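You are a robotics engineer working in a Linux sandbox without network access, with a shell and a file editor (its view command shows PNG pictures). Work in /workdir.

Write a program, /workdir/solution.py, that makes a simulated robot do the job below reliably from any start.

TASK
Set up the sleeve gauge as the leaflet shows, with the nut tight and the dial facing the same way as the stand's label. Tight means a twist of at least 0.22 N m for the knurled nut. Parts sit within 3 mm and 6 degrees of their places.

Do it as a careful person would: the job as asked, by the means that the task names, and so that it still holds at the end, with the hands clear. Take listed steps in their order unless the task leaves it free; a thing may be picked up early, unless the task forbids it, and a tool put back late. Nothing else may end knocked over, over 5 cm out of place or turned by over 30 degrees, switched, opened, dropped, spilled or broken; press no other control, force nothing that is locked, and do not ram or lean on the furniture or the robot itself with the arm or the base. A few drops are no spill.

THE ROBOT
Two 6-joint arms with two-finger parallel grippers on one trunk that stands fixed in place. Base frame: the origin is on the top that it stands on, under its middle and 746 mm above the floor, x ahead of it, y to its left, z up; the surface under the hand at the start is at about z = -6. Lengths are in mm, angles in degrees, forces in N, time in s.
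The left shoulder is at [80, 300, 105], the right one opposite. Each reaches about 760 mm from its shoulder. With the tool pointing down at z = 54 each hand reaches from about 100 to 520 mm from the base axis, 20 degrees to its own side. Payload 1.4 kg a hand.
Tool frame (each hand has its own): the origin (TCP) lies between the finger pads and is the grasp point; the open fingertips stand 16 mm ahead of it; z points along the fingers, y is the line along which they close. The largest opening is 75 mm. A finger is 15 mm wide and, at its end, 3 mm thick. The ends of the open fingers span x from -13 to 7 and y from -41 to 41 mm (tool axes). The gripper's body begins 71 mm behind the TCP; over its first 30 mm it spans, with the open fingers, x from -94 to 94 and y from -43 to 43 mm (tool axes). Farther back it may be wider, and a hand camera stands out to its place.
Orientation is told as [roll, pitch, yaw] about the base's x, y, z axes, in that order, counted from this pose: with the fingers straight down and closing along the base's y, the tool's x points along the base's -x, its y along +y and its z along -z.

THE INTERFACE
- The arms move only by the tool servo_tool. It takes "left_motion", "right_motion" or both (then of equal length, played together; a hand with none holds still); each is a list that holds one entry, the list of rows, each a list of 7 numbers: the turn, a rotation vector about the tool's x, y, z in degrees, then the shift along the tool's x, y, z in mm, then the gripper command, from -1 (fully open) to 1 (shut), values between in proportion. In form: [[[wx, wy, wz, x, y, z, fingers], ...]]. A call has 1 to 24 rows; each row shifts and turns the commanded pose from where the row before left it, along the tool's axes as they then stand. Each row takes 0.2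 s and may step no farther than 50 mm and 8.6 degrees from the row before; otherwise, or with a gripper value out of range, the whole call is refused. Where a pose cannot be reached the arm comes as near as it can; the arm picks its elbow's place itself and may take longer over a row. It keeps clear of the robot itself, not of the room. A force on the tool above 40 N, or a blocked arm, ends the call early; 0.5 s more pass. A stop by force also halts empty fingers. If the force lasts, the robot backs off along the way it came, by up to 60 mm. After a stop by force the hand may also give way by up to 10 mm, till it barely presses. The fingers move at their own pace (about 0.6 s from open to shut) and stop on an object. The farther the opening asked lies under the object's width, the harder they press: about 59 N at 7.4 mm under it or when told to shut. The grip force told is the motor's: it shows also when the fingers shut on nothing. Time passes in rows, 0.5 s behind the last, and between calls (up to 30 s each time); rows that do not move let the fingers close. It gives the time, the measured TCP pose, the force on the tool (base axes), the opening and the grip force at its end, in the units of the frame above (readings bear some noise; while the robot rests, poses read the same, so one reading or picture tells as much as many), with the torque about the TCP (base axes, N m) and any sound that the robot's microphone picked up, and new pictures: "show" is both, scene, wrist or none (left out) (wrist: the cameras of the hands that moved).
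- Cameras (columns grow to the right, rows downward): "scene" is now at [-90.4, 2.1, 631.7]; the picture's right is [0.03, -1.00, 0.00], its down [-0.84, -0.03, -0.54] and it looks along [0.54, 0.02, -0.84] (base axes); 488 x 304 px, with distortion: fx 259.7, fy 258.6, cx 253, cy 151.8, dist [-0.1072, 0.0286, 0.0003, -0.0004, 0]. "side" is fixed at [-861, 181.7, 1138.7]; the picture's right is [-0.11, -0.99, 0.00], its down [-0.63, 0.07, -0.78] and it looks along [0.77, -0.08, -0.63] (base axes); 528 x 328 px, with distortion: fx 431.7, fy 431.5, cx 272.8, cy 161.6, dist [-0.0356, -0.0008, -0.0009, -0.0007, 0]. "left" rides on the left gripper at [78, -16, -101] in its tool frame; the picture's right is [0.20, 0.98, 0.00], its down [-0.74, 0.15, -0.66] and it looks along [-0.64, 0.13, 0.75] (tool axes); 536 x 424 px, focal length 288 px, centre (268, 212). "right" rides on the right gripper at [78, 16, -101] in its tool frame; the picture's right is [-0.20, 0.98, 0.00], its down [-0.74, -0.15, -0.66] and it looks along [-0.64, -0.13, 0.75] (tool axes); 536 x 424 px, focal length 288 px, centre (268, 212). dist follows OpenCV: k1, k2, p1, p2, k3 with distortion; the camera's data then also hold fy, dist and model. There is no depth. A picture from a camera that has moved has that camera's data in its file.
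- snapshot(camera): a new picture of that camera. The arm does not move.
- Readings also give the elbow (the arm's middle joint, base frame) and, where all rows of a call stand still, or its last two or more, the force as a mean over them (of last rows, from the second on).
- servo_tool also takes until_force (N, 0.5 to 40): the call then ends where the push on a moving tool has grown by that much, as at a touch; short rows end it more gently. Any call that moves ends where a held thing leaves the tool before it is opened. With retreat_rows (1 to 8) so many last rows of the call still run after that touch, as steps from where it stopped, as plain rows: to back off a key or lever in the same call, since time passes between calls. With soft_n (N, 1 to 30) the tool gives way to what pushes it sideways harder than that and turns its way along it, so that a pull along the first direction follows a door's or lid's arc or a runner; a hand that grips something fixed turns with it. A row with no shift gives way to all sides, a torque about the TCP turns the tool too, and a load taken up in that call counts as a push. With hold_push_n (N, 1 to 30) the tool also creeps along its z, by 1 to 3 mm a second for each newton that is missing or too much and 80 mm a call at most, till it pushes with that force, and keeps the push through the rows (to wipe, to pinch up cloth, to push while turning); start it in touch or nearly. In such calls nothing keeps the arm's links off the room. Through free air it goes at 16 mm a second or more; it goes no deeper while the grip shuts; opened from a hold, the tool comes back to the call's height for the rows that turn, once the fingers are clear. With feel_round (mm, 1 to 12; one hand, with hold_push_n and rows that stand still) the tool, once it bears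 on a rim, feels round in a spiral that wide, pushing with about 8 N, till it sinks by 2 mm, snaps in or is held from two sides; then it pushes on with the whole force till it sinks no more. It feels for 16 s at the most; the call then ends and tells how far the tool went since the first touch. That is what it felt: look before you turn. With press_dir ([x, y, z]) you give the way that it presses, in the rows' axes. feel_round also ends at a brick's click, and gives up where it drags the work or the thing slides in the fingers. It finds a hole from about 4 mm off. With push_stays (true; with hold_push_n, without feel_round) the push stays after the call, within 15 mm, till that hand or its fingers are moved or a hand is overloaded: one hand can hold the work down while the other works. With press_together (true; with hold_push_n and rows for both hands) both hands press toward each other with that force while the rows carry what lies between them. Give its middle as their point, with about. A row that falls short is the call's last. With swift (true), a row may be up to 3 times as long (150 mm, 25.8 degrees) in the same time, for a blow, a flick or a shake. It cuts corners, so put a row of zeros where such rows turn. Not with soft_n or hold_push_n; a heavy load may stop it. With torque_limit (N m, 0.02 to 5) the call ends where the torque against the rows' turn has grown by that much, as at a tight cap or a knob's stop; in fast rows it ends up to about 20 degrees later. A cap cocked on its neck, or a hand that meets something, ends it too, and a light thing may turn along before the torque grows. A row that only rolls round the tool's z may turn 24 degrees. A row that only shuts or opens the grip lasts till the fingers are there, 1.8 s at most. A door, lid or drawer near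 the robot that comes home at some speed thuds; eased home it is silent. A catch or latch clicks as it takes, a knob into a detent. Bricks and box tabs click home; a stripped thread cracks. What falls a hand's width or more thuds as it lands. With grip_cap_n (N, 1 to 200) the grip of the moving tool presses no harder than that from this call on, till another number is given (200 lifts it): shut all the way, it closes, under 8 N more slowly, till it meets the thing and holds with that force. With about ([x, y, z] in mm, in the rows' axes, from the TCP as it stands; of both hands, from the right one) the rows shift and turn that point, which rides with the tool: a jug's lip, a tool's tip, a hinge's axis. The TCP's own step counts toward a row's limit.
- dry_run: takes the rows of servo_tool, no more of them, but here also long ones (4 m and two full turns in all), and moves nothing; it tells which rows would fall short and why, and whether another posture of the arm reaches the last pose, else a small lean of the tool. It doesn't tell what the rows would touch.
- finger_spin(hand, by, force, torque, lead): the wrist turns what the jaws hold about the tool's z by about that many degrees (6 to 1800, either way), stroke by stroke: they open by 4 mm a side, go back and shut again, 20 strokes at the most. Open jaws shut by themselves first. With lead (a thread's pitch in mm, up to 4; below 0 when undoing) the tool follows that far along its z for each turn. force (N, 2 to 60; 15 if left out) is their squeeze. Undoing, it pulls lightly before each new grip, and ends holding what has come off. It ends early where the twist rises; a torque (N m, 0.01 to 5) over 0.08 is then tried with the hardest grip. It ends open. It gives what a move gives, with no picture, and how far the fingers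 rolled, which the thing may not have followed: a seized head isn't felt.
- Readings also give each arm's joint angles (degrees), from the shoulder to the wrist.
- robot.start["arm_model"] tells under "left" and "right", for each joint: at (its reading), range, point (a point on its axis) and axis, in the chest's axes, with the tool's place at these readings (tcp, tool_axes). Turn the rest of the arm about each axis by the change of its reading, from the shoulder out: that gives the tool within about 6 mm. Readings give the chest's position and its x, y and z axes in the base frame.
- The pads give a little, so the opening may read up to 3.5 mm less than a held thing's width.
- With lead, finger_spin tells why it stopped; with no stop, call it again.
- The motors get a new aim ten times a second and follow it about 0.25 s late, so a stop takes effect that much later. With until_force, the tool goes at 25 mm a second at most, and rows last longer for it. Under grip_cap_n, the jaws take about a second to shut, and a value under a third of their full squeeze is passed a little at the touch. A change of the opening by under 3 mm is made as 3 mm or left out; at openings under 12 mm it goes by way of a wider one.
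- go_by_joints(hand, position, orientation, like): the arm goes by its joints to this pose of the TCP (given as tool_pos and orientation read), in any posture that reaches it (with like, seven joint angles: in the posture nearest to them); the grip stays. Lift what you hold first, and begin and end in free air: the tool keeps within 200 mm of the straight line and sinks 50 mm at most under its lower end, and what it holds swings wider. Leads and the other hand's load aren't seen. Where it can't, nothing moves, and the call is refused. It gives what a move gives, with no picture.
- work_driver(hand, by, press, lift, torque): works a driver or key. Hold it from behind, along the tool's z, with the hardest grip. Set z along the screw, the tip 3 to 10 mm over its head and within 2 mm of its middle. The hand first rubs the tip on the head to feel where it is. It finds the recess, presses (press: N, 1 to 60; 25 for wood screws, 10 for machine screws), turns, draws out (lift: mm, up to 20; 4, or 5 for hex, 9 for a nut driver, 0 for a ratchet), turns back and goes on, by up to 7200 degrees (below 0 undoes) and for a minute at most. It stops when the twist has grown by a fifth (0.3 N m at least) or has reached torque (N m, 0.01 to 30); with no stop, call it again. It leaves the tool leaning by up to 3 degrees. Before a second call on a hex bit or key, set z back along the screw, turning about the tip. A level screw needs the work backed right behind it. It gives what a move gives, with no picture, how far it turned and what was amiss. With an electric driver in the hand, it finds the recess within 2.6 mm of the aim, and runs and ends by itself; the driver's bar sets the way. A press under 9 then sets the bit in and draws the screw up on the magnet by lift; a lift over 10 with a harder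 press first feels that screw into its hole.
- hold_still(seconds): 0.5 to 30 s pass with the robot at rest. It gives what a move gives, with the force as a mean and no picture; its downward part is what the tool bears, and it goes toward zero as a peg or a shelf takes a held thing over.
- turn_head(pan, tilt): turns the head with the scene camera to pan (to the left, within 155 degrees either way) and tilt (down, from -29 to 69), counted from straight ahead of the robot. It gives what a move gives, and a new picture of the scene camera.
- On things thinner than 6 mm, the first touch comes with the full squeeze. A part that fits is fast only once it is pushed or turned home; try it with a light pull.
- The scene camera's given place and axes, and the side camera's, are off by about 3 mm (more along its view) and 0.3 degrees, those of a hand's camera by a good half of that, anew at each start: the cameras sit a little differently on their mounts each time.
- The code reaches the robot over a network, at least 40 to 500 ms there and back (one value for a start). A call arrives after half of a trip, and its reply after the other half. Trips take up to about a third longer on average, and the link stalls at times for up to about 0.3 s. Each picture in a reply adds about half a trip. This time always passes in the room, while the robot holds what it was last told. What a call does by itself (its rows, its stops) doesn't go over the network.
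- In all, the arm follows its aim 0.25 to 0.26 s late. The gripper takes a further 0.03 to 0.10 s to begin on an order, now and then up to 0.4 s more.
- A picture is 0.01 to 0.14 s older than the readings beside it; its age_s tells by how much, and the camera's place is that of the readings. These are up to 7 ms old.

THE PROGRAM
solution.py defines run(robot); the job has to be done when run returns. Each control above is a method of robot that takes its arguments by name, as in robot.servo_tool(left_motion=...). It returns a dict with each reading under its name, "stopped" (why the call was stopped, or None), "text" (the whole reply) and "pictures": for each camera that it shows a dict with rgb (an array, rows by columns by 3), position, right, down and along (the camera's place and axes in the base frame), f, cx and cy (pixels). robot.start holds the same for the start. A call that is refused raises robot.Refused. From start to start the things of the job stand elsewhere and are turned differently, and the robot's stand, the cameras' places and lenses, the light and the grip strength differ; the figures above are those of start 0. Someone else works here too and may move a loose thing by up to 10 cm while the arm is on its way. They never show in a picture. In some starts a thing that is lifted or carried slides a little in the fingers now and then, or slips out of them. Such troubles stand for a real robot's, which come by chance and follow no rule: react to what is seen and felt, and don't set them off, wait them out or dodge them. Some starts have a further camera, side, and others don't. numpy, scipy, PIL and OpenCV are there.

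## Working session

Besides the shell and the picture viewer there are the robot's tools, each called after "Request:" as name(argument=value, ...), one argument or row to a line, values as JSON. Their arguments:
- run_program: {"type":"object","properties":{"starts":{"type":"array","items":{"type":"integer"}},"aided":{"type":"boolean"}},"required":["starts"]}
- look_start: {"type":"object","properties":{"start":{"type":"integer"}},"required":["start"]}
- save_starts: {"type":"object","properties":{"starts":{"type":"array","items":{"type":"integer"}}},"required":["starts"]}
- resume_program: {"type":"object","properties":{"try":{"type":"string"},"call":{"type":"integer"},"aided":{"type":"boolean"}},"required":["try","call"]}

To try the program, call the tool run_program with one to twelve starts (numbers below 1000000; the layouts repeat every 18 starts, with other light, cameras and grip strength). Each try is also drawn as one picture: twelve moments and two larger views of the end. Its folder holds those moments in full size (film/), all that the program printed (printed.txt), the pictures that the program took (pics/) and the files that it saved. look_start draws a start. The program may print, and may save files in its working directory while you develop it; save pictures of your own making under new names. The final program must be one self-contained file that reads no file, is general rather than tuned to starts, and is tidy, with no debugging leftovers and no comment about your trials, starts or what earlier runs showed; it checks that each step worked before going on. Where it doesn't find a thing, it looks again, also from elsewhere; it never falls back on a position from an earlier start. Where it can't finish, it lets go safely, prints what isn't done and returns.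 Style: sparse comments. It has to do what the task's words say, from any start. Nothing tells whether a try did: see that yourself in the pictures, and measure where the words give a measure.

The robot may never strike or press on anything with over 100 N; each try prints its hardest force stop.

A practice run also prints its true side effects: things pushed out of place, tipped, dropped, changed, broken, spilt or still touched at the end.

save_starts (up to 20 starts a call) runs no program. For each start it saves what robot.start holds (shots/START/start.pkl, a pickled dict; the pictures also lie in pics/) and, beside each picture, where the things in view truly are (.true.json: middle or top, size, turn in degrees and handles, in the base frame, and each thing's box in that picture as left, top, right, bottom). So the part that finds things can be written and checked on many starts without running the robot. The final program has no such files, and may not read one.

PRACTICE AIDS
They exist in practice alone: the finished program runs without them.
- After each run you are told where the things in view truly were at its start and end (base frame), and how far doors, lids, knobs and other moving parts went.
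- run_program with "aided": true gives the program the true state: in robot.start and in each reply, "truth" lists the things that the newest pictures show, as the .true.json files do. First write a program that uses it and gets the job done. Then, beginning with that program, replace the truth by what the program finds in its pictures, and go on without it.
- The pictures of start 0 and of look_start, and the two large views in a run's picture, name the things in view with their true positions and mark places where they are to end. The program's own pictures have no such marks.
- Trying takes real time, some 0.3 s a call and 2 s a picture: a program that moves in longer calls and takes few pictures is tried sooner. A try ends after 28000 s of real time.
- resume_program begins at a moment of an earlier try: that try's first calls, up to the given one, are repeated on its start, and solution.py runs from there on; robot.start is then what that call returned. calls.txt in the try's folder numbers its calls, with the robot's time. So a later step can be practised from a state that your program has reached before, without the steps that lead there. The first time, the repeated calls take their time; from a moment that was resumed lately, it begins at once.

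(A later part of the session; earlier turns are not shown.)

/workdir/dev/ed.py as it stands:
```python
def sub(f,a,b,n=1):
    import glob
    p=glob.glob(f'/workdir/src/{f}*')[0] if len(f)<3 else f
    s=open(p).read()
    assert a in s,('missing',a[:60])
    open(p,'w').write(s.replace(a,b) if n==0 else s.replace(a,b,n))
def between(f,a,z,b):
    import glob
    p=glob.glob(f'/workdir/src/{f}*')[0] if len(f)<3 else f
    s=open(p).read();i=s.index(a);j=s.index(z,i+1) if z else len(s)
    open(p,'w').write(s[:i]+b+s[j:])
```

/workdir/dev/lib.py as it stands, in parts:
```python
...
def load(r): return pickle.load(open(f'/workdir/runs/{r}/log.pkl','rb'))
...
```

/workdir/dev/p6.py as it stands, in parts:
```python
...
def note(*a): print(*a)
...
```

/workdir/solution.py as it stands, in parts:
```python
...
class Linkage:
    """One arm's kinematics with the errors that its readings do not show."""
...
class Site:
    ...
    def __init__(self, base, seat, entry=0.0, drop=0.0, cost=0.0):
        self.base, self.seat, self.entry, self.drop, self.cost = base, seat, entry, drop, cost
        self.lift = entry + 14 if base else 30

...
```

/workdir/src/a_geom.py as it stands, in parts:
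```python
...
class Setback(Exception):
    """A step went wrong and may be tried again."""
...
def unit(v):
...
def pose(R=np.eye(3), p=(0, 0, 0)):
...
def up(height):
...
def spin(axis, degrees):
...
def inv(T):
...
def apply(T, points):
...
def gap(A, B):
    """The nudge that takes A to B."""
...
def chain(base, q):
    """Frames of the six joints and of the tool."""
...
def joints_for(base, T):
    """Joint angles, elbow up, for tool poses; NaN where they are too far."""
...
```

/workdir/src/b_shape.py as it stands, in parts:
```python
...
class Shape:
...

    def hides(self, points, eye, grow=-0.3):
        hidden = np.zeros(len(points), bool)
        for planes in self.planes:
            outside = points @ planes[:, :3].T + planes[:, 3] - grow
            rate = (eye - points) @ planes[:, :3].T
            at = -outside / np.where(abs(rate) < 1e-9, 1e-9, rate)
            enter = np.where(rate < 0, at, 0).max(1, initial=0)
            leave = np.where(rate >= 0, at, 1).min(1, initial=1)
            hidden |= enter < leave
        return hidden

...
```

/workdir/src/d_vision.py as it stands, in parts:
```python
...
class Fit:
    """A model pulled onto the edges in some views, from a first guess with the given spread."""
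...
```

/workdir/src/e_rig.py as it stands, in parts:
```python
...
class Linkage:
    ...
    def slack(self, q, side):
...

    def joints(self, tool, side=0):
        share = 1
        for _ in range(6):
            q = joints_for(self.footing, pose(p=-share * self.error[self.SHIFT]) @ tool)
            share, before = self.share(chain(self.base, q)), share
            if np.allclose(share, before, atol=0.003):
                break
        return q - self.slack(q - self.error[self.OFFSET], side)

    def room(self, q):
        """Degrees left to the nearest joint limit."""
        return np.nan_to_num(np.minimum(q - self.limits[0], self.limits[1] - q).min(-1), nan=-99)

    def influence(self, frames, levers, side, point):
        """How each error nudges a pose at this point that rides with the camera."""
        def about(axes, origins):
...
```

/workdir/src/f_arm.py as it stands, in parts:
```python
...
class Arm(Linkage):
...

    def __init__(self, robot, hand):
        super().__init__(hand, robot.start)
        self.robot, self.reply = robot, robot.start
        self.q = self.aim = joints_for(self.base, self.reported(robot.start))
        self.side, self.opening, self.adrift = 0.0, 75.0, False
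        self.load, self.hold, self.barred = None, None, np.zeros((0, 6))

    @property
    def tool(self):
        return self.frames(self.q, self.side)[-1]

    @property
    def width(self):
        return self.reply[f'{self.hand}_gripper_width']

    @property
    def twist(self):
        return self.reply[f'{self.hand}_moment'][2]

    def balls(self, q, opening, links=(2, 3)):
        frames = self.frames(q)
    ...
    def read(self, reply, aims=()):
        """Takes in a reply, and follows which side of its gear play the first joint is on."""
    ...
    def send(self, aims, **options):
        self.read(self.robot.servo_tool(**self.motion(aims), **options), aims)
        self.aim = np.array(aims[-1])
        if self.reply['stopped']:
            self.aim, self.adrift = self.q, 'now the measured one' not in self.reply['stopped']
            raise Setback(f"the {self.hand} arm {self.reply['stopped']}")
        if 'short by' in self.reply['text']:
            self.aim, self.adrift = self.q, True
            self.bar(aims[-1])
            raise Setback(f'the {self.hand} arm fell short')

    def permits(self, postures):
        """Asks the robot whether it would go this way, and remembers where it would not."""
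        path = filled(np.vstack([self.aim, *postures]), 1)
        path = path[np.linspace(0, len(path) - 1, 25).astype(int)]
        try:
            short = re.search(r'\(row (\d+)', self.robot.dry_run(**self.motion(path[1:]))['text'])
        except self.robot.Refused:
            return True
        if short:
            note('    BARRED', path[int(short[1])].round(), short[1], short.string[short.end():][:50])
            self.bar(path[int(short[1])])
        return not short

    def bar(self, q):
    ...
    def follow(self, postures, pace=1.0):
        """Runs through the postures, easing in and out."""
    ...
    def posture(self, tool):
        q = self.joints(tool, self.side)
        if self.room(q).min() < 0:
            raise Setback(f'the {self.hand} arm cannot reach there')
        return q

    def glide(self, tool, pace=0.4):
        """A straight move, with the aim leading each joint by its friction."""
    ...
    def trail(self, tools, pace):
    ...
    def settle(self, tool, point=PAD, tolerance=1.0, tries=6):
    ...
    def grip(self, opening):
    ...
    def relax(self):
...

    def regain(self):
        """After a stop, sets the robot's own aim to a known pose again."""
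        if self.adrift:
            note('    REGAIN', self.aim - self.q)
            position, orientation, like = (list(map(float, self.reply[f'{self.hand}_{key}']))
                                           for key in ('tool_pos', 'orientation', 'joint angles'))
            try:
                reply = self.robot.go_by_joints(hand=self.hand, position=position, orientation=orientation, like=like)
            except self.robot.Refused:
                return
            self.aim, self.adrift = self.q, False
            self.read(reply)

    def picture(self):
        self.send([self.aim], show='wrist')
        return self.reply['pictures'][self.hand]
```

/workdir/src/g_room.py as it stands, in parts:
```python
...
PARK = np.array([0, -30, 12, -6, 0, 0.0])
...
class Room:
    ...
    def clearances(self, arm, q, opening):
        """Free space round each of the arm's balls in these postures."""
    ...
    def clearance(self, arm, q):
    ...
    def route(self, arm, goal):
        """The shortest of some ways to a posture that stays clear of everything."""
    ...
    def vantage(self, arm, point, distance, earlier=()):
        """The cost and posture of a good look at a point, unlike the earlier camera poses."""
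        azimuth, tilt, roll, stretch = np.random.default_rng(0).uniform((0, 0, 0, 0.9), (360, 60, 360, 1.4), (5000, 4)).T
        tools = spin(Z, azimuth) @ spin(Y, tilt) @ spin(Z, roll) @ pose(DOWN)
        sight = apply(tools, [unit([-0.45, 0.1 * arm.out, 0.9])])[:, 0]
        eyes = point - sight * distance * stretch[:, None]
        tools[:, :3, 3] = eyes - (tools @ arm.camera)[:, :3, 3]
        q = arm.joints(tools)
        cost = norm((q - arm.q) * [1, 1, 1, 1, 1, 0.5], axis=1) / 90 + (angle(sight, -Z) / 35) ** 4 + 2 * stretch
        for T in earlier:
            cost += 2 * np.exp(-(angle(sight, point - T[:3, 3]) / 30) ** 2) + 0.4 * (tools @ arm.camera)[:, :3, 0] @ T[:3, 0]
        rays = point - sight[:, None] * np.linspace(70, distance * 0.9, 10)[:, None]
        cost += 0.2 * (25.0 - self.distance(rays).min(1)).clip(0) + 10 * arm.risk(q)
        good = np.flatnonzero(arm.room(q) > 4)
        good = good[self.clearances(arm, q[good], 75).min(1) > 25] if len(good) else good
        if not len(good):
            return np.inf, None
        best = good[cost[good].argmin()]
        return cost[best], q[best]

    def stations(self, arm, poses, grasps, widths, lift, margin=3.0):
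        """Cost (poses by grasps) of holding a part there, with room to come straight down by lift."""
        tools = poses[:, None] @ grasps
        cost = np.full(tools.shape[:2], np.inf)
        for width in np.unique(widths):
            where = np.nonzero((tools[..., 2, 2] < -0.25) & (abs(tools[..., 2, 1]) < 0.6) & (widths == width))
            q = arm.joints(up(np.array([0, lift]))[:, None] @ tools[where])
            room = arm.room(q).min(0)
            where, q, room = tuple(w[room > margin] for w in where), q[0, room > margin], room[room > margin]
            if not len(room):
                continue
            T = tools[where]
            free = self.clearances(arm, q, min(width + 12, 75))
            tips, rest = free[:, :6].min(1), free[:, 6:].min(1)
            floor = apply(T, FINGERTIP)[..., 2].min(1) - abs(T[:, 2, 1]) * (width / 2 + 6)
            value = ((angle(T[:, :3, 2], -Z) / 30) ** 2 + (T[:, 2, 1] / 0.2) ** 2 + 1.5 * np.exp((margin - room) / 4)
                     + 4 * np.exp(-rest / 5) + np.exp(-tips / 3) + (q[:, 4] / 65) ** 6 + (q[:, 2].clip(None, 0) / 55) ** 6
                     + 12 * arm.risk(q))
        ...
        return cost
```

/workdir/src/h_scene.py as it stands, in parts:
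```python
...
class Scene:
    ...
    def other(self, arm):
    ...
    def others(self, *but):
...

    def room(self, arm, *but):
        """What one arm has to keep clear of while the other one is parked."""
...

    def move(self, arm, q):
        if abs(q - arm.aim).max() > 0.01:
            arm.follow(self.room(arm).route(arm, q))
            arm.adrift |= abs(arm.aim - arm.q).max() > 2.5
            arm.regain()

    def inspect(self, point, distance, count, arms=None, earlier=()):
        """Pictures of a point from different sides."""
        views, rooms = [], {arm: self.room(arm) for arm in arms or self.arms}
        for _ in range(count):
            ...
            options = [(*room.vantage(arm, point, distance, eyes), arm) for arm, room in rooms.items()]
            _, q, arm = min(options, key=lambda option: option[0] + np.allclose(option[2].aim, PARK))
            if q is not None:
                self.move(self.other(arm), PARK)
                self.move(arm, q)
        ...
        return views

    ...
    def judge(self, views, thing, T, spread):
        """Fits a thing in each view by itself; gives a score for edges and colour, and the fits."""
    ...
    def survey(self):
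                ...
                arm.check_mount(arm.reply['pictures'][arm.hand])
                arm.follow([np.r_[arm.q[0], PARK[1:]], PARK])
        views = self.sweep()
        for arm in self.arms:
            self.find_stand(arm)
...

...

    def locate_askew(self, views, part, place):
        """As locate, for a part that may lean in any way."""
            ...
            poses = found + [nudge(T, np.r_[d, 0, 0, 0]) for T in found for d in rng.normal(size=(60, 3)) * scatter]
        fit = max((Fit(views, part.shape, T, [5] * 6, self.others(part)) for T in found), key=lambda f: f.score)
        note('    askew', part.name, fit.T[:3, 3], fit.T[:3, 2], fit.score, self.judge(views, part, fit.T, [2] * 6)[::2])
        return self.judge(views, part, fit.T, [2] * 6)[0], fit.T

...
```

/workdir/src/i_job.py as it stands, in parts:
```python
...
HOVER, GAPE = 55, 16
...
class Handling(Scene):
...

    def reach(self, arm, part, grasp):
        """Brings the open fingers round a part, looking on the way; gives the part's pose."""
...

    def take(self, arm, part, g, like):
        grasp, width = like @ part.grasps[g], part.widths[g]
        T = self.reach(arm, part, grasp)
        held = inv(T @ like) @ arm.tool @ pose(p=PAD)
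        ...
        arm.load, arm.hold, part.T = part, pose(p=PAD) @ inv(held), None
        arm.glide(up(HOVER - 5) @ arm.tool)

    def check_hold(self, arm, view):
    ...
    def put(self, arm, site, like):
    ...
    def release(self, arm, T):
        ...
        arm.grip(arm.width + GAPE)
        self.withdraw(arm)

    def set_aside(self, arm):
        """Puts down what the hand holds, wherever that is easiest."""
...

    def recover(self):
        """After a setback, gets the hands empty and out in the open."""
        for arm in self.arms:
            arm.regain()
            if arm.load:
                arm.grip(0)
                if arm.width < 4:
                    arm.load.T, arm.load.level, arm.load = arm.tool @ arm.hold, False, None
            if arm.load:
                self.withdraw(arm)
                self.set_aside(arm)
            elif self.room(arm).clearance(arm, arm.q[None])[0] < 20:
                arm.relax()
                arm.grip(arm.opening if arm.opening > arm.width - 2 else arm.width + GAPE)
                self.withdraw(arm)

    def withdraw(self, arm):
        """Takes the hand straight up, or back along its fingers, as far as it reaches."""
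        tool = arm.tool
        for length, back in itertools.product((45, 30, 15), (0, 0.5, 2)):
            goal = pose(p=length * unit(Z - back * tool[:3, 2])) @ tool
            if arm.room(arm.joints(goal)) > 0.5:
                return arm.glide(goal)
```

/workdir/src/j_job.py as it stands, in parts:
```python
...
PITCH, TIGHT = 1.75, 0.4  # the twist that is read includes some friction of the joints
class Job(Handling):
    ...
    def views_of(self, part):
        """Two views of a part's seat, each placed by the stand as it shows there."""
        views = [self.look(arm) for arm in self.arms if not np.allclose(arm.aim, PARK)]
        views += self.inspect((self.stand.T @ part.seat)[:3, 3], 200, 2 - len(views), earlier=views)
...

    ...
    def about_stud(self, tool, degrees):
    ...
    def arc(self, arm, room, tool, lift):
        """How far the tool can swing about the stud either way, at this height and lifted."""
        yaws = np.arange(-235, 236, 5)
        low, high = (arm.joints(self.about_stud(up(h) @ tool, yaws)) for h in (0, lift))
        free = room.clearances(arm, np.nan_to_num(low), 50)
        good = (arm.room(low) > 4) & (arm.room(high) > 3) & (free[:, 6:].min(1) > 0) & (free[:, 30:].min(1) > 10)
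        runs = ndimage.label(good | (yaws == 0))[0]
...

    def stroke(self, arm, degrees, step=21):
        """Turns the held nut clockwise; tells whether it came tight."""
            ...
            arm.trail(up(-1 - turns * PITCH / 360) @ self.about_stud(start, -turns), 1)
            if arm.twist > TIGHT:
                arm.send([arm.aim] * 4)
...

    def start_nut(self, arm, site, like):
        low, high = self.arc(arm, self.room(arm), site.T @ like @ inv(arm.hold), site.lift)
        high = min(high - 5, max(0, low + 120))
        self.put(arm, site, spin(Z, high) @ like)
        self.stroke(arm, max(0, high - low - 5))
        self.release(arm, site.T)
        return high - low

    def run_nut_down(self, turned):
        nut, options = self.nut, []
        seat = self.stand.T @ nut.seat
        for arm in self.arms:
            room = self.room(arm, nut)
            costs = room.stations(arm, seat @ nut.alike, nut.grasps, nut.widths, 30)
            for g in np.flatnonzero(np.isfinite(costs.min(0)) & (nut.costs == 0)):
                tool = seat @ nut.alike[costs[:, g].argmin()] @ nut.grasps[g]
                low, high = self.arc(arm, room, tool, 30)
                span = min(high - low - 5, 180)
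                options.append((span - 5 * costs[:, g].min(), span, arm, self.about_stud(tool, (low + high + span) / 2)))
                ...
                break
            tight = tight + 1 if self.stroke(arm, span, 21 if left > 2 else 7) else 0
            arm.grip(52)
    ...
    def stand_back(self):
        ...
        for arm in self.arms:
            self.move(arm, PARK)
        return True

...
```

```bash
cd /workdir && cat > /tmp/e4.py <<'E'
import sys;sys.path.insert(0,'dev')
from ed import *
between('e','    def joints(self','    def room(self','''    def joints(self, tool, side=0):
        share = 0
        for _ in range(7):
            q = joints_for(self.footing, pose(p=-share * self.error[self.SHIFT]) @ tool)
            share, before = np.where(np.isnan(q[..., :1]), share / 2, self.share(chain(self.base, q))), share
            if np.allclose(share, before, atol=0.003):
                break
        return q - self.slack(q - self.error[self.OFFSET], side)

    def reach(self, tool):
        """The posture for a pose, and the room that the joints have there, as read and truly."""
        q = self.joints(tool)
        return q, np.minimum(self.room(q), self.room(joints_for(self.footing, tool)) + 2)

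''')
sub('g','''            q = arm.joints(up(np.array([0, lift]))[:, None] @ tools[where])
            room = arm.room(q).min(0)
''','''            q, room = arm.reach(up(np.array([0, lift]))[:, None] @ tools[where])
            room = room.min(0)
''')
sub('g','        q = arm.joints(tools)\n','        q, room = arm.reach(tools)\n')
sub('g','np.flatnonzero(arm.room(q) > 4)','np.flatnonzero(room > 4)')
sub('j','''        low, high = (arm.joints(self.about_stud(up(h) @ tool, yaws)) for h in (0, lift))
        free = room.clearances(arm, np.nan_to_num(low), 50)
        good = (arm.room(low) > 4) & (arm.room(high) > 3) &''','''        (q, low), (_, high) = (arm.reach(self.about_stud(up(h) @ tool, yaws)) for h in (0, lift))
        free = room.clearances(arm, np.nan_to_num(q), 50)
        good = (low > 4) & (high > 3) &''')
sub('f','if self.room(q).min() < 0:','if self.room(q).min() < -3:')
sub('f','self.side, self.opening, self.adrift = 0.0, 75.0, False','self.side, self.opening = 0.0, 75.0')
between('f',"        if self.reply['stopped']:",'    def permits','''        if self.reply['stopped']:
            self.aim = self.q
            raise Setback(f"the {self.hand} arm {self.reply['stopped']}")
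        if 'short by' in self.reply['text']:
            self.aim = self.q
            self.bar(aims[-1])
            raise Setback(f'the {self.hand} arm fell short')

''')
between('f','    def regain','    def picture','''    def regain(self):
        """Sets the robot's own aim to a known pose; a stop of either arm changes it."""
        position, orientation, like = (list(map(float, self.reply[f'{self.hand}_{key}']))
                                       for key in ('tool_pos', 'orientation', 'joint angles'))
        with contextlib.suppress(self.robot.Refused):
            reply = self.robot.go_by_joints(hand=self.hand, position=position, orientation=orientation, like=like)
            self.aim = self.q
            self.read(reply)

''')
sub('f','''    @property
    def twist(self):''','''    @property
    def parked(self):
        return np.allclose(self.aim, PARK, atol=[3, 3, 3, 12, 5, 5])

    @property
    def twist(self):''')
between('h','    def move(self','    def inspect','''    def move(self, arm, q):
        arm.follow(self.room(arm).route(arm, q))

    def park(self, arm):
        if not arm.parked:
            self.move(arm, PARK)

''')
for f in 'hij': sub(f,'self.move(self.other(arm), PARK)','self.park(self.other(arm))',0)
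sub('j','self.move(arm, PARK)','self.park(arm)')
sub('h','np.allclose(option[2].aim, PARK)','option[2].parked')
sub('j','if not np.allclose(arm.aim, PARK)]','if not arm.parked]')
sub('h','''                arm.follow([np.r_[arm.q[0], PARK[1:]], PARK])
''','''                arm.follow([np.r_[arm.q[0], PARK[1:]], PARK])
                arm.regain()
''')
sub('i','        arm.glide(up(HOVER - 5) @ arm.tool)\n','        self.withdraw(arm)\n')
between('i','    def recover','\n\n# ---' if False else '','''    def recover(self):
        """After a setback, gets the hands empty and out in the open."""
        for arm in self.arms:
            if arm.load:
                arm.grip(0)
                if arm.width < 4:
                    arm.load.T, arm.load.level, arm.load = arm.tool @ arm.hold, False, None
            if not arm.parked and self.room(arm).clearance(arm, arm.q[None])[0] < 20:
                arm.relax()
                if not arm.load and arm.width > arm.opening + 2:
                    arm.grip(arm.width + GAPE)
                self.withdraw(arm)
            arm.regain()
            if arm.load:
                self.set_aside(arm)

    def withdraw(self, arm):
        """Takes the hand straight up, or back along its fingers, as far as it reaches."""
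        tool = arm.tool
        for back, length in itertools.product((0, 0.5, 2), (48, 32)):
            goal = pose(p=length * unit(Z - back * tool[:3, 2])) @ tool
            if arm.reach(goal)[1] > 0 and arm.reach(tool)[1] > -3:
                return arm.glide(goal)
        arm.follow([arm.q - 6 * np.eye(6)[1]], 0.4)
''')
sub('i','    def reach(self, arm, part, grasp):','    def approach(self, arm, part, grasp):')
sub('i','self.reach(arm, part, grasp)','self.approach(arm, part, grasp)')
sub('b','    def hides(self','''    def holds(self, points):
        return np.any([(points @ p[:, :3].T + p[:, 3]).max(1) < -0.5 for p in self.planes], 0)

    def hides(self''')
between('h','        fit = max((Fit(views, part.shape, T, [5] * 6',"        note('    askew'",'''        fit = max((Fit(views, part.shape, T, [5] * 6, self.others(part)) for T in found),
                  key=lambda f: f.score * self.vacant(part, f.T))
''')
sub('h','        return self.judge(views, part, fit.T, [2] * 6)[0], fit.T','        return self.judge(views, part, fit.T, [2] * 6)[0] * self.vacant(part, fit.T), fit.T')
sub('h','    def locate_askew','''    def vacant(self, part, T):
        """Whether there is room for a part among the other things."""
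        points = apply(T, 0.9 * part.shape.corners)
        return np.any([shape.holds(apply(inv(at), points)) for shape, at in self.others(part, self.leaflet)], 0).mean() < 0.35

    def locate_askew''')
between('j','    def stroke','            if arm.twist > TIGHT:','''    def stroke(self, arm, start, degrees, step):
        """Turns the held nut clockwise; tells whether it came tight."""
        for turns in np.linspace(0, degrees, 4 * (degrees // step + 1) + 1)[1:].reshape(-1, 4):
            arm.trail(up(-turns * PITCH / 360) @ self.about_stud(start, -turns), 1)
''')
between('j','    def start_nut','    def run_nut_down','''    def start_nut(self, arm, site, like):
        """Presses the nut on the stud and turns it, till it stands a light pull; gives how far it was turned."""
        low, high = self.arc(arm, self.room(arm), site.T @ like @ inv(arm.hold), site.lift)
        high = min(high - 5, max(0, low + 160))
        span, like = max(0, high - low - 5), spin(Z, high) @ like
        for _ in range(4):
            self.put(arm, site, like)
            self.stroke(arm, up(-3) @ site.T @ like @ inv(arm.hold), span, 15)
            height = arm.tool[2, 3]
            arm.settle(up(7) @ arm.tool, tolerance=3.5, tries=3)
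            note('  pull', span, f'{arm.tool[2, 3] - height:.1f}', np.array(arm.reply[arm.hand + '_force']), gap(site.T, arm.tool @ arm.hold)[3:])
            if arm.tool[2, 3] < height + 3:
                break
            arm.glide(up(8) @ arm.tool)
        self.release(arm, site.T)
        return span

''')
sub('j','self.stroke(arm, span, 21 if left > 2 else 7)','self.stroke(arm, up(-1) @ arm.tool, span, 21 if left > 2 else 7)')
E
python /tmp/e4.py; OMP_NUM_THREADS=1 python dev/p6.py | tail -2; dev/n 022_start7 | grep -B6 -A8 BLOCKED | cut -c1-100; dev/n 022_start13 | sed -n '/== dial/,$p' | grep -v "sight stand"| cut -c1-130
```

```text
  plan nut left grasp 68 site 60 cost 25.8 pick 5.2 put 3.7
4.1013689041137695
[100/25] sight stand 0.55 n715 [0.1 -0.6 -0.1 -0.1 0.9 1.4] 
[100/25] off [0.1 2.8 -0.2 -6.2 1.3 -6.2]
[107/26] hold vee block 0.51 n244 [-0.1 -0.2 0 0.1 0.1 -0.3]
[107/26] sight stand 0.55 n757 [0 -0.5 0 0.1 0.5 0.9] 
[107/26] off [-0.4 1.7 0.1 -2.4 0.2 -2.]
[117/26] lowered vee block 5.5 [-1.6 -0.3 5.5] tilt 7.0
[117/26] BLOCKED
[119/27] hold vee block 0.50 n242 [-0.1 -0.2 0 0.1 0.1 -0.2]
[119/27] sight stand 0.55 n695 [0.1 -0.3 0.3 1.4 1.8 0.6] 
[119/27] off [0.4 0.9 0.1 -4.7 0.7 -6.7]
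[126/28] hold vee block 0.49 n244 [0 -0.1 0 0 0 -0.1]
[126/28] sight stand 0.55 n721 [0 -0.4 0.1 0.8 0.5 0.3] 
[126/28] off [0 0.5 0 -3.1 0.4 -2.]
[133/28] lowered vee block -0.1 [-0.6 -0.5 -0.1] tilt 7.0
[142/30] sight stand 0.58 n845 [0.2 -0.2 0 -0.3 0.2 0.1] 
[600/70] == dial
[604/72] seated gauge arm 0.67 n495 [-0.1 -0.3 0.5 0.1] 0.68 [0.7 -3 -0.1 0 0.4 0.5]
[604/72] hole [-50.5 -0.]
[662/89] askew dial [177.5 -56.2 24.7] [0.9 -0.4 0.] 0.37037045690645465 (np.float64(0.4609612756340708), np.float64(0.46096127563
[662/89] plan dial right grasp 192 site 232 cost 14.4 pick 0.9 put 1.8
[670/90] sight dial 0.48 n190 [-0.2 -0.6 -1.4 0.3 1.1 0.9] 
[672/91] sight dial 0.41 n183 [-0.1 -0.2 -3.1 1.6 1.6 0.5] 
[677/91] grasp miss [-0.6 0.4 -0.1 0.4 0 0.1] tilt 25.0
[678/91] width 17.6
[683/92] hold dial 0.60 n104 [-0.1 0 -0.4 0.8 -0.1 -1.4]
[683/92] off [-1.6 -0.9 0.3 -0.6 -6.5 5.]
[690/93] hold dial 0.61 n110 [0.1 0.1 0 0.7 0.1 -1.1]
[690/93] off [-0.6 0.4 0.6 1.4 -1.2 3.7]
[706/93] lowered dial -1.3 [-0.4 -0.1 -1.3] tilt 37.0
[717/95] plan dial left grasp 198 site 1 cost 4.8 pick 0.4 put 0.4
[728/96] sight dial 0.50 n209 [0.3 -0.3 1.2 -2.8 2.7 3.4] 
[730/97] sight dial 0.51 n223 [0.4 -0.5 0.5 -2.4 2.6 2.9] 
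[732/97] grasp miss [0 -0.2 -0.2 -0.5 -0.4 0.5] tilt 18.0
[733/97] width 17.6
[737/98] hold dial 0.50 n147 [-0.7 -0.2 0.7 -1 -0.3 -0.1]
[737/98] off [0.8 -1 0.4 0.1 1.3 8.6]
[743/99] hold dial 0.47 n148 [0.4 0.2 -0.1 -0.3 0.1 0.3]
[743/99] off [-0.2 0.7 0 0 0.2 3.5]
[753/99] lowered dial 0.7 [-0.6 0.9 0.7] tilt 17.0
[762/101] seated dial 0.44 n338 [0.6 -0.4 -0.7 0.1] 0.44 [-0.7 0.3 0.8 -0.4 -0.5 1.]
[766/103] seated sleeve 0.54 n142 [-0.5 0.3 -0.4 -0.] 0.53 [1.4 0 -0.5 0.6 -0.3 -1.2]
[768/103] cpu 97
```

```bash
cd /workdir && python - <<'E'
import sys;sys.path.insert(0,'dev')
from ed import *
sub('i','self.lift = entry + 14 if base else 30','self.lift = max(entry + 14, 28)')
E
dev/b && python -m pyflakes solution.py 2>/dev/null | head
```

```text
(no output)
```

Request:
run_program(
  starts=[8,11,5,9,10,12,15,16,17],
  aided=true,
)

```text
start 8: the program ran to its end; ended at 1221 s after 857 calls; force stops 0; side effects: none; picture: runs/023_start8/film.png
truly, at the start (base frame, mm): vee block middle [123.0, 172.0, 11.0], turned 137.0 degrees; test sleeve middle [197.0, 337.0, 25.0], turned -112.0 degrees; brass spacer middle [322.0, 205.0, 23.0], turned 82.0 degrees; gauge arm middle [188.0, -125.0, 2.0], turned -62.0 degrees; thick washer middle [475.0, -200.0, 21.0], turned -60.0 degrees; dial gauge middle [289.0, -193.0, 5.0], turned -123.0 degrees; knurled nut middle [167.0, 6.0, 5.0], turned 68.0 degrees; dial holder middle [455.0, -166.0, 11.0], turned -60.0 degrees; sleeve rest middle [197.0, 337.0, 7.0], turned -112.0 degrees; leaflet middle [600.0, 135.0, 128.0], turned -68.0 degrees
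truly, at the end (base frame, mm): vee block middle [287.0, 102.0, 33.0], turned -77.0 degrees; test sleeve middle [285.0, 101.0, 50.0], turned -77.0 degrees; brass spacer middle [304.0, 28.0, 45.0], turned 60.0 degrees; gauge arm middle [301.0, 40.0, 79.0], turned -77.0 degrees; thick washer middle [304.0, 29.0, 88.0], turned 62.0 degrees; dial gauge middle [287.0, 101.0, 108.0], turned 104.0 degrees; knurled nut middle [304.0, 28.0, 100.0], turned 35.0 degrees; sleeve rest middle [196.0, 335.0, 7.0], turned -113.0 degrees; dial holder middle [455.0, -166.0, 11.0], turned -60.0 degrees; leaflet middle [600.0, 135.0, 128.0], turned -68.0 degrees
The gauge is set up.

start 11: the program ran to its end; ended at 1178 s after 803 calls; force stops 0; side effects: none; picture: runs/023_start11/film.png
truly, at the start (base frame, mm): vee block middle [465.0, 389.0, 6.0], turned 173.0 degrees; test sleeve middle [565.0, 328.0, 20.0], turned -179.0 degrees; brass spacer middle [636.0, 161.0, 19.0], turned -14.0 degrees; gauge arm middle [233.0, 115.0, -3.0], turned 145.0 degrees; thick washer middle [230.0, -54.0, 16.0], turned -150.0 degrees; dial gauge middle [571.0, 63.0, 0.0], turned -53.0 degrees; knurled nut middle [462.0, 19.0, 0.0], turned 137.0 degrees; dial holder middle [264.0, -34.0, 6.0], turned -150.0 degrees; leaflet middle [669.0, -91.0, 124.0], turned -149.0 degrees; sleeve rest middle [565.0, 328.0, 2.0], turned -179.0 degrees
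truly, at the end (base frame, mm): vee block middle [511.0, 200.0, 28.0], turned 31.0 degrees; test sleeve middle [511.0, 200.0, 46.0], turned 31.0 degrees; brass spacer middle [447.0, 161.0, 41.0], turned -74.0 degrees; gauge arm middle [458.0, 167.0, 74.0], turned -149.0 degrees; thick washer middle [446.0, 161.0, 83.0], turned 177.0 degrees; dial gauge middle [511.0, 199.0, 104.0], turned -149.0 degrees; knurled nut middle [447.0, 161.0, 95.0], turned -171.0 degrees; dial holder middle [265.0, -35.0, 6.0], turned -148.0 degrees; sleeve rest middle [565.0, 328.0, 2.0], turned -179.0 degrees
The gauge is set up.

start 5: the program ran to its end; ended at 1875 s after 1074 calls; force stops 0; side effects: none; picture: runs/023_start5/film.png
truly, at the start (base frame, mm): vee block middle [509.0, 55.0, 10.0], turned -145.0 degrees; test sleeve middle [286.0, 381.0, 23.0], turned -119.0 degrees; brass spacer middle [444.0, -33.0, 22.0], turned 93.0 degrees; gauge arm middle [286.0, -200.0, 1.0], turned -20.0 degrees; thick washer middle [506.0, -244.0, 20.0], turned -91.0 degrees; dial gauge middle [407.0, 186.0, 4.0], turned 155.0 degrees; knurled nut middle [386.0, -105.0, 4.0], turned 131.0 degrees; sleeve rest middle [286.0, 381.0, 6.0], turned -119.0 degrees; dial holder middle [506.0, -204.0, 10.0], turned -91.0 degrees; leaflet middle [671.0, -18.0, 127.0], turned -85.0 degrees
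truly, at the end (base frame, mm): vee block middle [320.0, 98.0, 32.0], turned -87.0 degrees; test sleeve middle [322.0, 98.0, 49.0], turned -87.0 degrees; brass spacer middle [325.0, 22.0, 44.0], turned 127.0 degrees; gauge arm middle [324.0, 35.0, 78.0], turned -87.0 degrees; thick washer middle [325.0, 23.0, 86.0], turned -60.0 degrees; dial gauge middle [407.0, 186.0, 4.0], turned 155.0 degrees; knurled nut middle [325.0, 22.0, 98.0], turned 42.0 degrees; sleeve rest middle [286.0, 381.0, 6.0], turned -119.0 degrees; dial holder middle [506.0, -204.0, 10.0], turned -91.0 degrees
Not done: nut, dial

start 9: the program ran to its end; ended at 2098 s after 1219 calls; force stops 0; side effects: none; picture: runs/023_start9/film.png
truly, at the start (base frame, mm): vee block middle [468.0, 293.0, 8.0], turned -178.0 degrees; test sleeve middle [310.0, 213.0, 22.0], turned -85.0 degrees; brass spacer middle [215.0, 87.0, 21.0], turned 109.0 degrees; gauge arm middle [250.0, -194.0, -1.0], turned -101.0 degrees; thick washer middle [402.0, -336.0, 18.0], turned -88.0 degrees; dial gauge middle [504.0, -88.0, 2.0], turned 94.0 degrees; knurled nut middle [475.0, 46.0, 2.0], turned 112.0 degrees; dial holder middle [400.0, -296.0, 8.0], turned -88.0 degrees; sleeve rest middle [310.0, 213.0, 4.0], turned -85.0 degrees; leaflet middle [704.0, 26.0, 126.0], turned -76.0 degrees
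truly, at the end (base frame, mm): vee block middle [325.0, 36.0, 30.0], turned -78.0 degrees; test sleeve middle [326.0, 36.0, 48.0], turned -78.0 degrees; brass spacer middle [341.0, -38.0, 43.0], turned 109.0 degrees; gauge arm middle [338.0, -26.0, 76.0], turned -79.0 degrees; thick washer middle [341.0, -37.0, 85.0], turned 39.0 degrees; dial gauge middle [326.0, 36.0, 106.0], turned -76.0 degrees; knurled nut middle [341.0, -38.0, 97.0], turned 117.0 degrees; sleeve rest middle [310.0, 213.0, 4.0], turned -85.0 degrees; dial holder middle [399.0, -296.0, 8.0], turned -89.0 degrees
Not done: sleeve

start 10: the program ran to its end; ended at 1177 s after 810 calls; force stops 0; side effects: none; picture: runs/023_start10/film.png
truly, at the start (base frame, mm): vee block middle [443.0, 160.0, 9.0], turned 61.0 degrees; test sleeve middle [219.0, 170.0, 22.0], turned -79.0 degrees; brass spacer middle [439.0, 16.0, 21.0], turned -148.0 degrees; gauge arm middle [126.0, 24.0, 0.0], turned -64.0 degrees; thick washer middle [525.0, -270.0, 19.0], turned -83.0 degrees; dial gauge middle [359.0, -189.0, 3.0], turned -60.0 degrees; knurled nut middle [334.0, 137.0, 3.0], turned 21.0 degrees; dial holder middle [520.0, -230.0, 9.0], turned -83.0 degrees; sleeve rest middle [219.0, 170.0, 5.0], turned -79.0 degrees; leaflet middle [668.0, 18.0, 126.0], turned -80.0 degrees
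truly, at the end (base frame, mm): vee block middle [302.0, 49.0, 31.0], turned 95.0 degrees; test sleeve middle [302.0, 49.0, 48.0], turned -85.0 degrees; brass spacer middle [309.0, -26.0, 43.0], turned -170.0 degrees; gauge arm middle [308.0, -14.0, 77.0], turned -85.0 degrees; dial gauge middle [302.0, 48.0, 106.0], turned -85.0 degrees; knurled nut middle [309.0, -26.0, 97.0], turned -4.0 degrees; sleeve rest middle [219.0, 170.0, 5.0], turned -79.0 degrees; dial holder middle [519.0, -230.0, 9.0], turned -83.0 degrees
The gauge is set up.

start 12: the program ran to its end; ended at 283 s after 156 calls; force stops 0; side effects: none; picture: runs/023_start12/film.png
truly, at the start (base frame, mm): vee block middle [148.0, 257.0, 12.0], turned -2.0 degrees; test sleeve middle [401.0, 244.0, 25.0], turned -102.0 degrees; brass spacer middle [236.0, 201.0, 24.0], turned -52.0 degrees; gauge arm middle [206.0, -151.0, 3.0], turned 16.0 degrees; thick washer middle [471.0, -240.0, 22.0], turned -65.0 degrees; dial gauge middle [598.0, -253.0, 6.0], turned -99.0 degrees; knurled nut middle [505.0, -57.0, 6.0], turned -161.0 degrees; sleeve rest middle [401.0, 244.0, 8.0], turned -102.0 degrees; dial holder middle [454.0, -204.0, 12.0], turned -65.0 degrees; leaflet middle [702.0, 53.0, 129.0], turned -85.0 degrees
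truly, at the end (base frame, mm): vee block middle [148.0, 257.0, 12.0], turned -2.0 degrees; test sleeve middle [401.0, 244.0, 25.0], turned -102.0 degrees; brass spacer middle [236.0, 201.0, 24.0], turned -52.0 degrees; gauge arm middle [206.0, -151.0, 3.0], turned 16.0 degrees; thick washer middle [471.0, -240.0, 22.0], turned -65.0 degrees; dial gauge middle [598.0, -253.0, 6.0], turned -99.0 degrees; knurled nut middle [505.0, -57.0, 6.0], turned -161.0 degrees; sleeve rest middle [401.0, 244.0, 8.0], turned -102.0 degrees; dial holder middle [454.0, -204.0, 12.0], turned -65.0 degrees
Not done: vee block, sleeve, spacer, gauge arm, washer, nut, dial

start 15: the program ran to its end; ended at 1045 s after 716 calls; force stops 0; side effects: none; picture: runs/023_start15/film.png
truly, at the start (base frame, mm): vee block middle [394.0, 293.0, 12.0], turned 89.0 degrees; test sleeve middle [411.0, 366.0, 26.0], turned -108.0 degrees; brass spacer middle [471.0, 466.0, 25.0], turned 173.0 degrees; gauge arm middle [171.0, -113.0, 3.0], turned -71.0 degrees; thick washer middle [429.0, -152.0, 22.0], turned -94.0 degrees; dial gauge middle [204.0, 70.0, 6.0], turned -53.0 degrees; knurled nut middle [235.0, 187.0, 6.0], turned 144.0 degrees; sleeve rest middle [411.0, 366.0, 8.0], turned -108.0 degrees; dial holder middle [432.0, -112.0, 12.0], turned -94.0 degrees; leaflet middle [725.0, 145.0, 130.0], turned -96.0 degrees
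truly, at the end (base frame, mm): vee block middle [368.0, 165.0, 34.0], turned 75.0 degrees; test sleeve middle [370.0, 164.0, 52.0], turned -105.0 degrees; brass spacer middle [350.0, 92.0, 47.0], turned 79.0 degrees; gauge arm middle [353.0, 103.0, 80.0], turned -105.0 degrees; thick washer middle [349.0, 91.0, 89.0], turned -103.0 degrees; dial gauge middle [370.0, 163.0, 109.0], turned -104.0 degrees; knurled nut middle [350.0, 92.0, 101.0], turned -179.0 degrees; sleeve rest middle [411.0, 366.0, 8.0], turned -109.0 degrees; dial holder middle [431.0, -112.0, 12.0], turned -95.0 degrees
The gauge is set up.

start 16: the program ran to its end; ended at 1981 s after 1094 calls; force stops 0; side effects: none; picture: runs/023_start16/film.png
truly, at the start (base frame, mm): vee block middle [352.0, 193.0, 9.0], turned 161.0 degrees; test sleeve middle [532.0, 256.0, 23.0], turned -72.0 degrees; brass spacer middle [267.0, 165.0, 22.0], turned 102.0 degrees; gauge arm middle [295.0, -221.0, 0.0], turned -87.0 degrees; thick washer middle [424.0, -229.0, 19.0], turned -103.0 degrees; dial gauge middle [494.0, 95.0, 3.0], turned -121.0 degrees; knurled nut middle [189.0, 4.0, 3.0], turned 99.0 degrees; dial holder middle [433.0, -190.0, 9.0], turned -103.0 degrees; sleeve rest middle [532.0, 256.0, 5.0], turned -72.0 degrees; leaflet middle [647.0, -156.0, 127.0], turned -106.0 degrees
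truly, at the end (base frame, mm): vee block middle [327.0, 56.0, 31.0], turned 75.0 degrees; test sleeve middle [326.0, 57.0, 49.0], turned -105.0 degrees; brass spacer middle [309.0, -16.0, 44.0], turned 81.0 degrees; gauge arm middle [295.0, -221.0, 0.0], turned -87.0 degrees; thick washer middle [424.0, -229.0, 19.0], turned -103.0 degrees; dial gauge middle [494.0, 95.0, 3.0], turned -121.0 degrees; knurled nut middle [189.0, 4.0, 3.0], turned 99.0 degrees; dial holder middle [433.0, -190.0, 9.0], turned -103.0 degrees; sleeve rest middle [532.0, 256.0, 5.0], turned -72.0 degrees
Not done: spacer, gauge arm, washer, nut, dial

start 17: the program did not end by itself; ended at 112 s after 53 calls; force stops 0; side effects: none; picture: runs/023_start17/film.png
truly, at the start (base frame, mm): vee block middle [148.0, 54.0, 12.0], turned 90.0 degrees; test sleeve middle [437.0, 317.0, 26.0], turned -115.0 degrees; brass spacer middle [322.0, 170.0, 24.0], turned -165.0 degrees; gauge arm middle [486.0, 2.0, 3.0], turned 72.0 degrees; thick washer middle [382.0, -280.0, 22.0], turned -97.0 degrees; dial gauge middle [179.0, -138.0, 6.0], turned -165.0 degrees; knurled nut middle [531.0, -202.0, 6.0], turned -36.0 degrees; sleeve rest middle [437.0, 317.0, 8.0], turned -115.0 degrees; dial holder middle [387.0, -240.0, 12.0], turned -97.0 degrees; leaflet middle [669.0, 126.0, 130.0], turned -73.0 degrees
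truly, at the end (base frame, mm): vee block middle [148.0, 54.0, 12.0], turned 90.0 degrees; test sleeve middle [437.0, 317.0, 26.0], turned -115.0 degrees; brass spacer middle [322.0, 170.0, 24.0], turned -165.0 degrees; gauge arm middle [486.0, 2.0, 3.0], turned 72.0 degrees; dial gauge middle [179.0, -138.0, 6.0], turned -165.0 degrees; knurled nut middle [531.0, -202.0, 6.0], turned -36.0 degrees; dial holder middle [387.0, -240.0, 12.0], turned -97.0 degrees; sleeve rest middle [437.0, 317.0, 8.0], turned -115.0 degrees; leaflet middle [669.0, 126.0, 130.0], turned -73.0 degrees
```

```bash
cd /workdir && python dev/j.py 023 | cut -c1-200; grep -h pull runs/023*/notes.txt | sed 's/  */ /g'; ls runs/023_start17; cat runs/023_start17/printed.txt | tail -5; tail -3 runs/023_start17/notes.txt | cut -c1-150; grep -E "stand|leaflet" runs/023_start17/notes.txt | sed 's/  */ /g' | cut -c1-100; dev/n 023_start12 | tail -14 | cut -c1-100; grep -E "stand .*match" runs/023_start12/notes.txt | sed 's/  */ /g' | head -10
```

```text
5  |vee:L |sle:L |spa:R |gau:LLLRsL |was:R |nut:R!71!aR(180,t6.0)a(180,t6.0)a(180,t6.0)a(180,t6.0)a(180,t6.0)a(180,t6.0)a(180,t6.0)a(180,t6.0)a(180,t6.0) [1074/126] cpu142
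8  |vee:RLsL |sle:L |spa:L |gau:L |was:Rb |nut:L!73!aL(155,t18.0) |dia:Lbb [857/98] cpu87
9  |vee:L |sle:L |spa:R |gau:R |was:R |nut:L(160,t12.0) |dia:RsLaaaaa!122!aaaaa!155!aaaaa!188!aaaaa!221! [1219/221] cpu227
10  |vee:L |sle:L |spa:L |gau:R |was:R |nut:L(160,t12.0) |dia:RsL!81!R [810/92] cpu75
11  |vee:L |sle:L |spa:L~b~ |gau:L |was:L |nut:L~(155,t30.0) |dia:LsL [803/91] cpu72
12  |vee:!22!!24!!26!!28!!30!!32!!34!!36!!38!!40! [156/40] cpu80
15  |vee:L |sle:L |spa:L |gau:L |was:R |nut:L~(180,t6.0) |dia:LsL [716/87] cpu69
16  |vee:L |sle:L |spa:Lb~bbbbbb!54!!54!aaa!81!aa!107!a!130!aaa!157!L!180!aa!206!aa!232!aa!258! [1094/258] cpu208
17 
[386/68] pull 5 1.2 [ 1.8 -1.8 -3.4] [0.1 0.4 0.3]
[426/70] pull 130 2.7 [ 4.2 -1.1 -2.6] [0.9 0.1 0.4]
[410/68] pull 155 1.0 [ 3.2 -3.3 -2.5] [ 0.4 -0.9 -0.6]
[491/82] pull 110 4.8 [ 0.6 0.7 -0.8] [ 0.6 -0.3 4. ]
[521/84] pull 110 1.3 [ 2.6 2.7 -2.1] [-2.1 0.1 -0.6]
[489/80] pull 10 0.9 [ 2.1 -3.5 -3.9] [-1.2 -0.8 0.3]
[399/68] pull 105 2.2 [ 3.3 -3.4 -1.2] [-0. -0.8 1.8]
calls.txt
film
film.png
notes.txt
pics
printed.txt
solution.py
[50/14]     nut [717. 601.   9.] 0 match 0.22 joint 0.16 edges 0.13 colour 0.93 n 1 = 0.09
[50/14]     nut [730. 574.   8.] 0 match 0.17 joint 0.25 edges 0.16 colour 0.91 n 1 = 0.10
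[50/14]     nut [ 129. -324.    9.] -0 match 0.09 joint 0.11 edges 0.09 colour 0.59 n 1 = 0.05
[50/14] stand left [337. -22. 34.] -74 match 0.43 0.57 634
[50/14] stand left [336. -7. 23.] -75 match 0.51 0.59 341
[50/14] stand right [329. -1. 18.] -76 match 0.47 0.57 606
[50/14] stand right [333. 3. 22.] -74 match 0.53 0.59 397
[50/14] leaflet 15.241586910188198 0.600260891717881 [ 0. 0. 1.5 -5. -13.9 0. ]
[72/20] sight stand 0.55 n805 [0 -0.1 -0.2 0.2 0 0.7] 
[72/20] sight stand 0.63 n649 [0 0 -0.1 0.2 -0.6 0.7] 
[72/20] == vee block
[80/22] SETBACK the vee block cannot be taken where it lies
[88/24] SETBACK the vee block cannot be taken where it lies
[96/26] SETBACK the vee block cannot be taken where it lies
[104/28] SETBACK the vee block cannot be taken where it lies
[112/30] SETBACK the vee block cannot be taken where it lies
[120/32] SETBACK the vee block cannot be taken where it lies
[128/34] SETBACK the vee block cannot be taken where it lies
[136/36] SETBACK the vee block cannot be taken where it lies
[144/38] SETBACK the vee block cannot be taken where it lies
[152/40] SETBACK the vee block cannot be taken where it lies
[156/40] cpu 80
[50/14] stand left [331. 47. 23.] -86 match 0.47 0.58 584
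[50/14] stand left [321. 34. 24.] -86 match 0.54 0.63 404
[50/14] stand left [333. 60. 25.] -80 match 0.58 0.68 298
[50/14] stand right [322. 61. 18.] -74 match 0.51 0.59 526
[50/14] stand right [329. 64. 24.] -80 match 0.57 0.64 389
```

```bash
cd /workdir && tail -4 runs/023_start17/calls.txt | cut -c1-150; free -m; cat /sys/fs/cgroup/memory.max /sys/fs/cgroup/memory.events 2>/dev/null | tr '\n' ' '; ls -la --time-style=full-iso runs/023_start1[567]/{notes.txt,film.png,solution.py} | awk '{print $7,$9}'; df -h /workdir | tail -1; du -sh runs; grep -h pull runs/023_start{8,9}/notes.txt | sed 's/  */ /g'
```

```text
50 90.6 s servo_tool
51 106.3 s dry_run
52 110.5 s servo_tool
53 111.6 s servo_tool
               total        used        free      shared  buff/cache   available
Mem:            3984         334        3551          13         323        3649
Swap:              0           0           0
00:00:00.000000000 runs/023_start15/film.png
04:03:39.698438999 runs/023_start15/notes.txt
03:50:39.962851159 runs/023_start15/solution.py
00:00:00.000000000 runs/023_start16/film.png
04:10:53.371608608 runs/023_start16/notes.txt
03:50:48.662741001 runs/023_start16/solution.py
00:00:00.000000000 runs/023_start17/film.png
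03:52:22.795561766 runs/023_start17/notes.txt
03:50:40.126883706 runs/023_start17/solution.py
/dev/vda        252G  3.2G   78G   4% /
1.8G	runs
[489/80] pull 10 0.9 [ 2.1 -3.5 -3.9] [-1.2 -0.8 0.3]
[399/68] pull 105 2.2 [ 3.3 -3.4 -1.2] [-0. -0.8 1.8]
```

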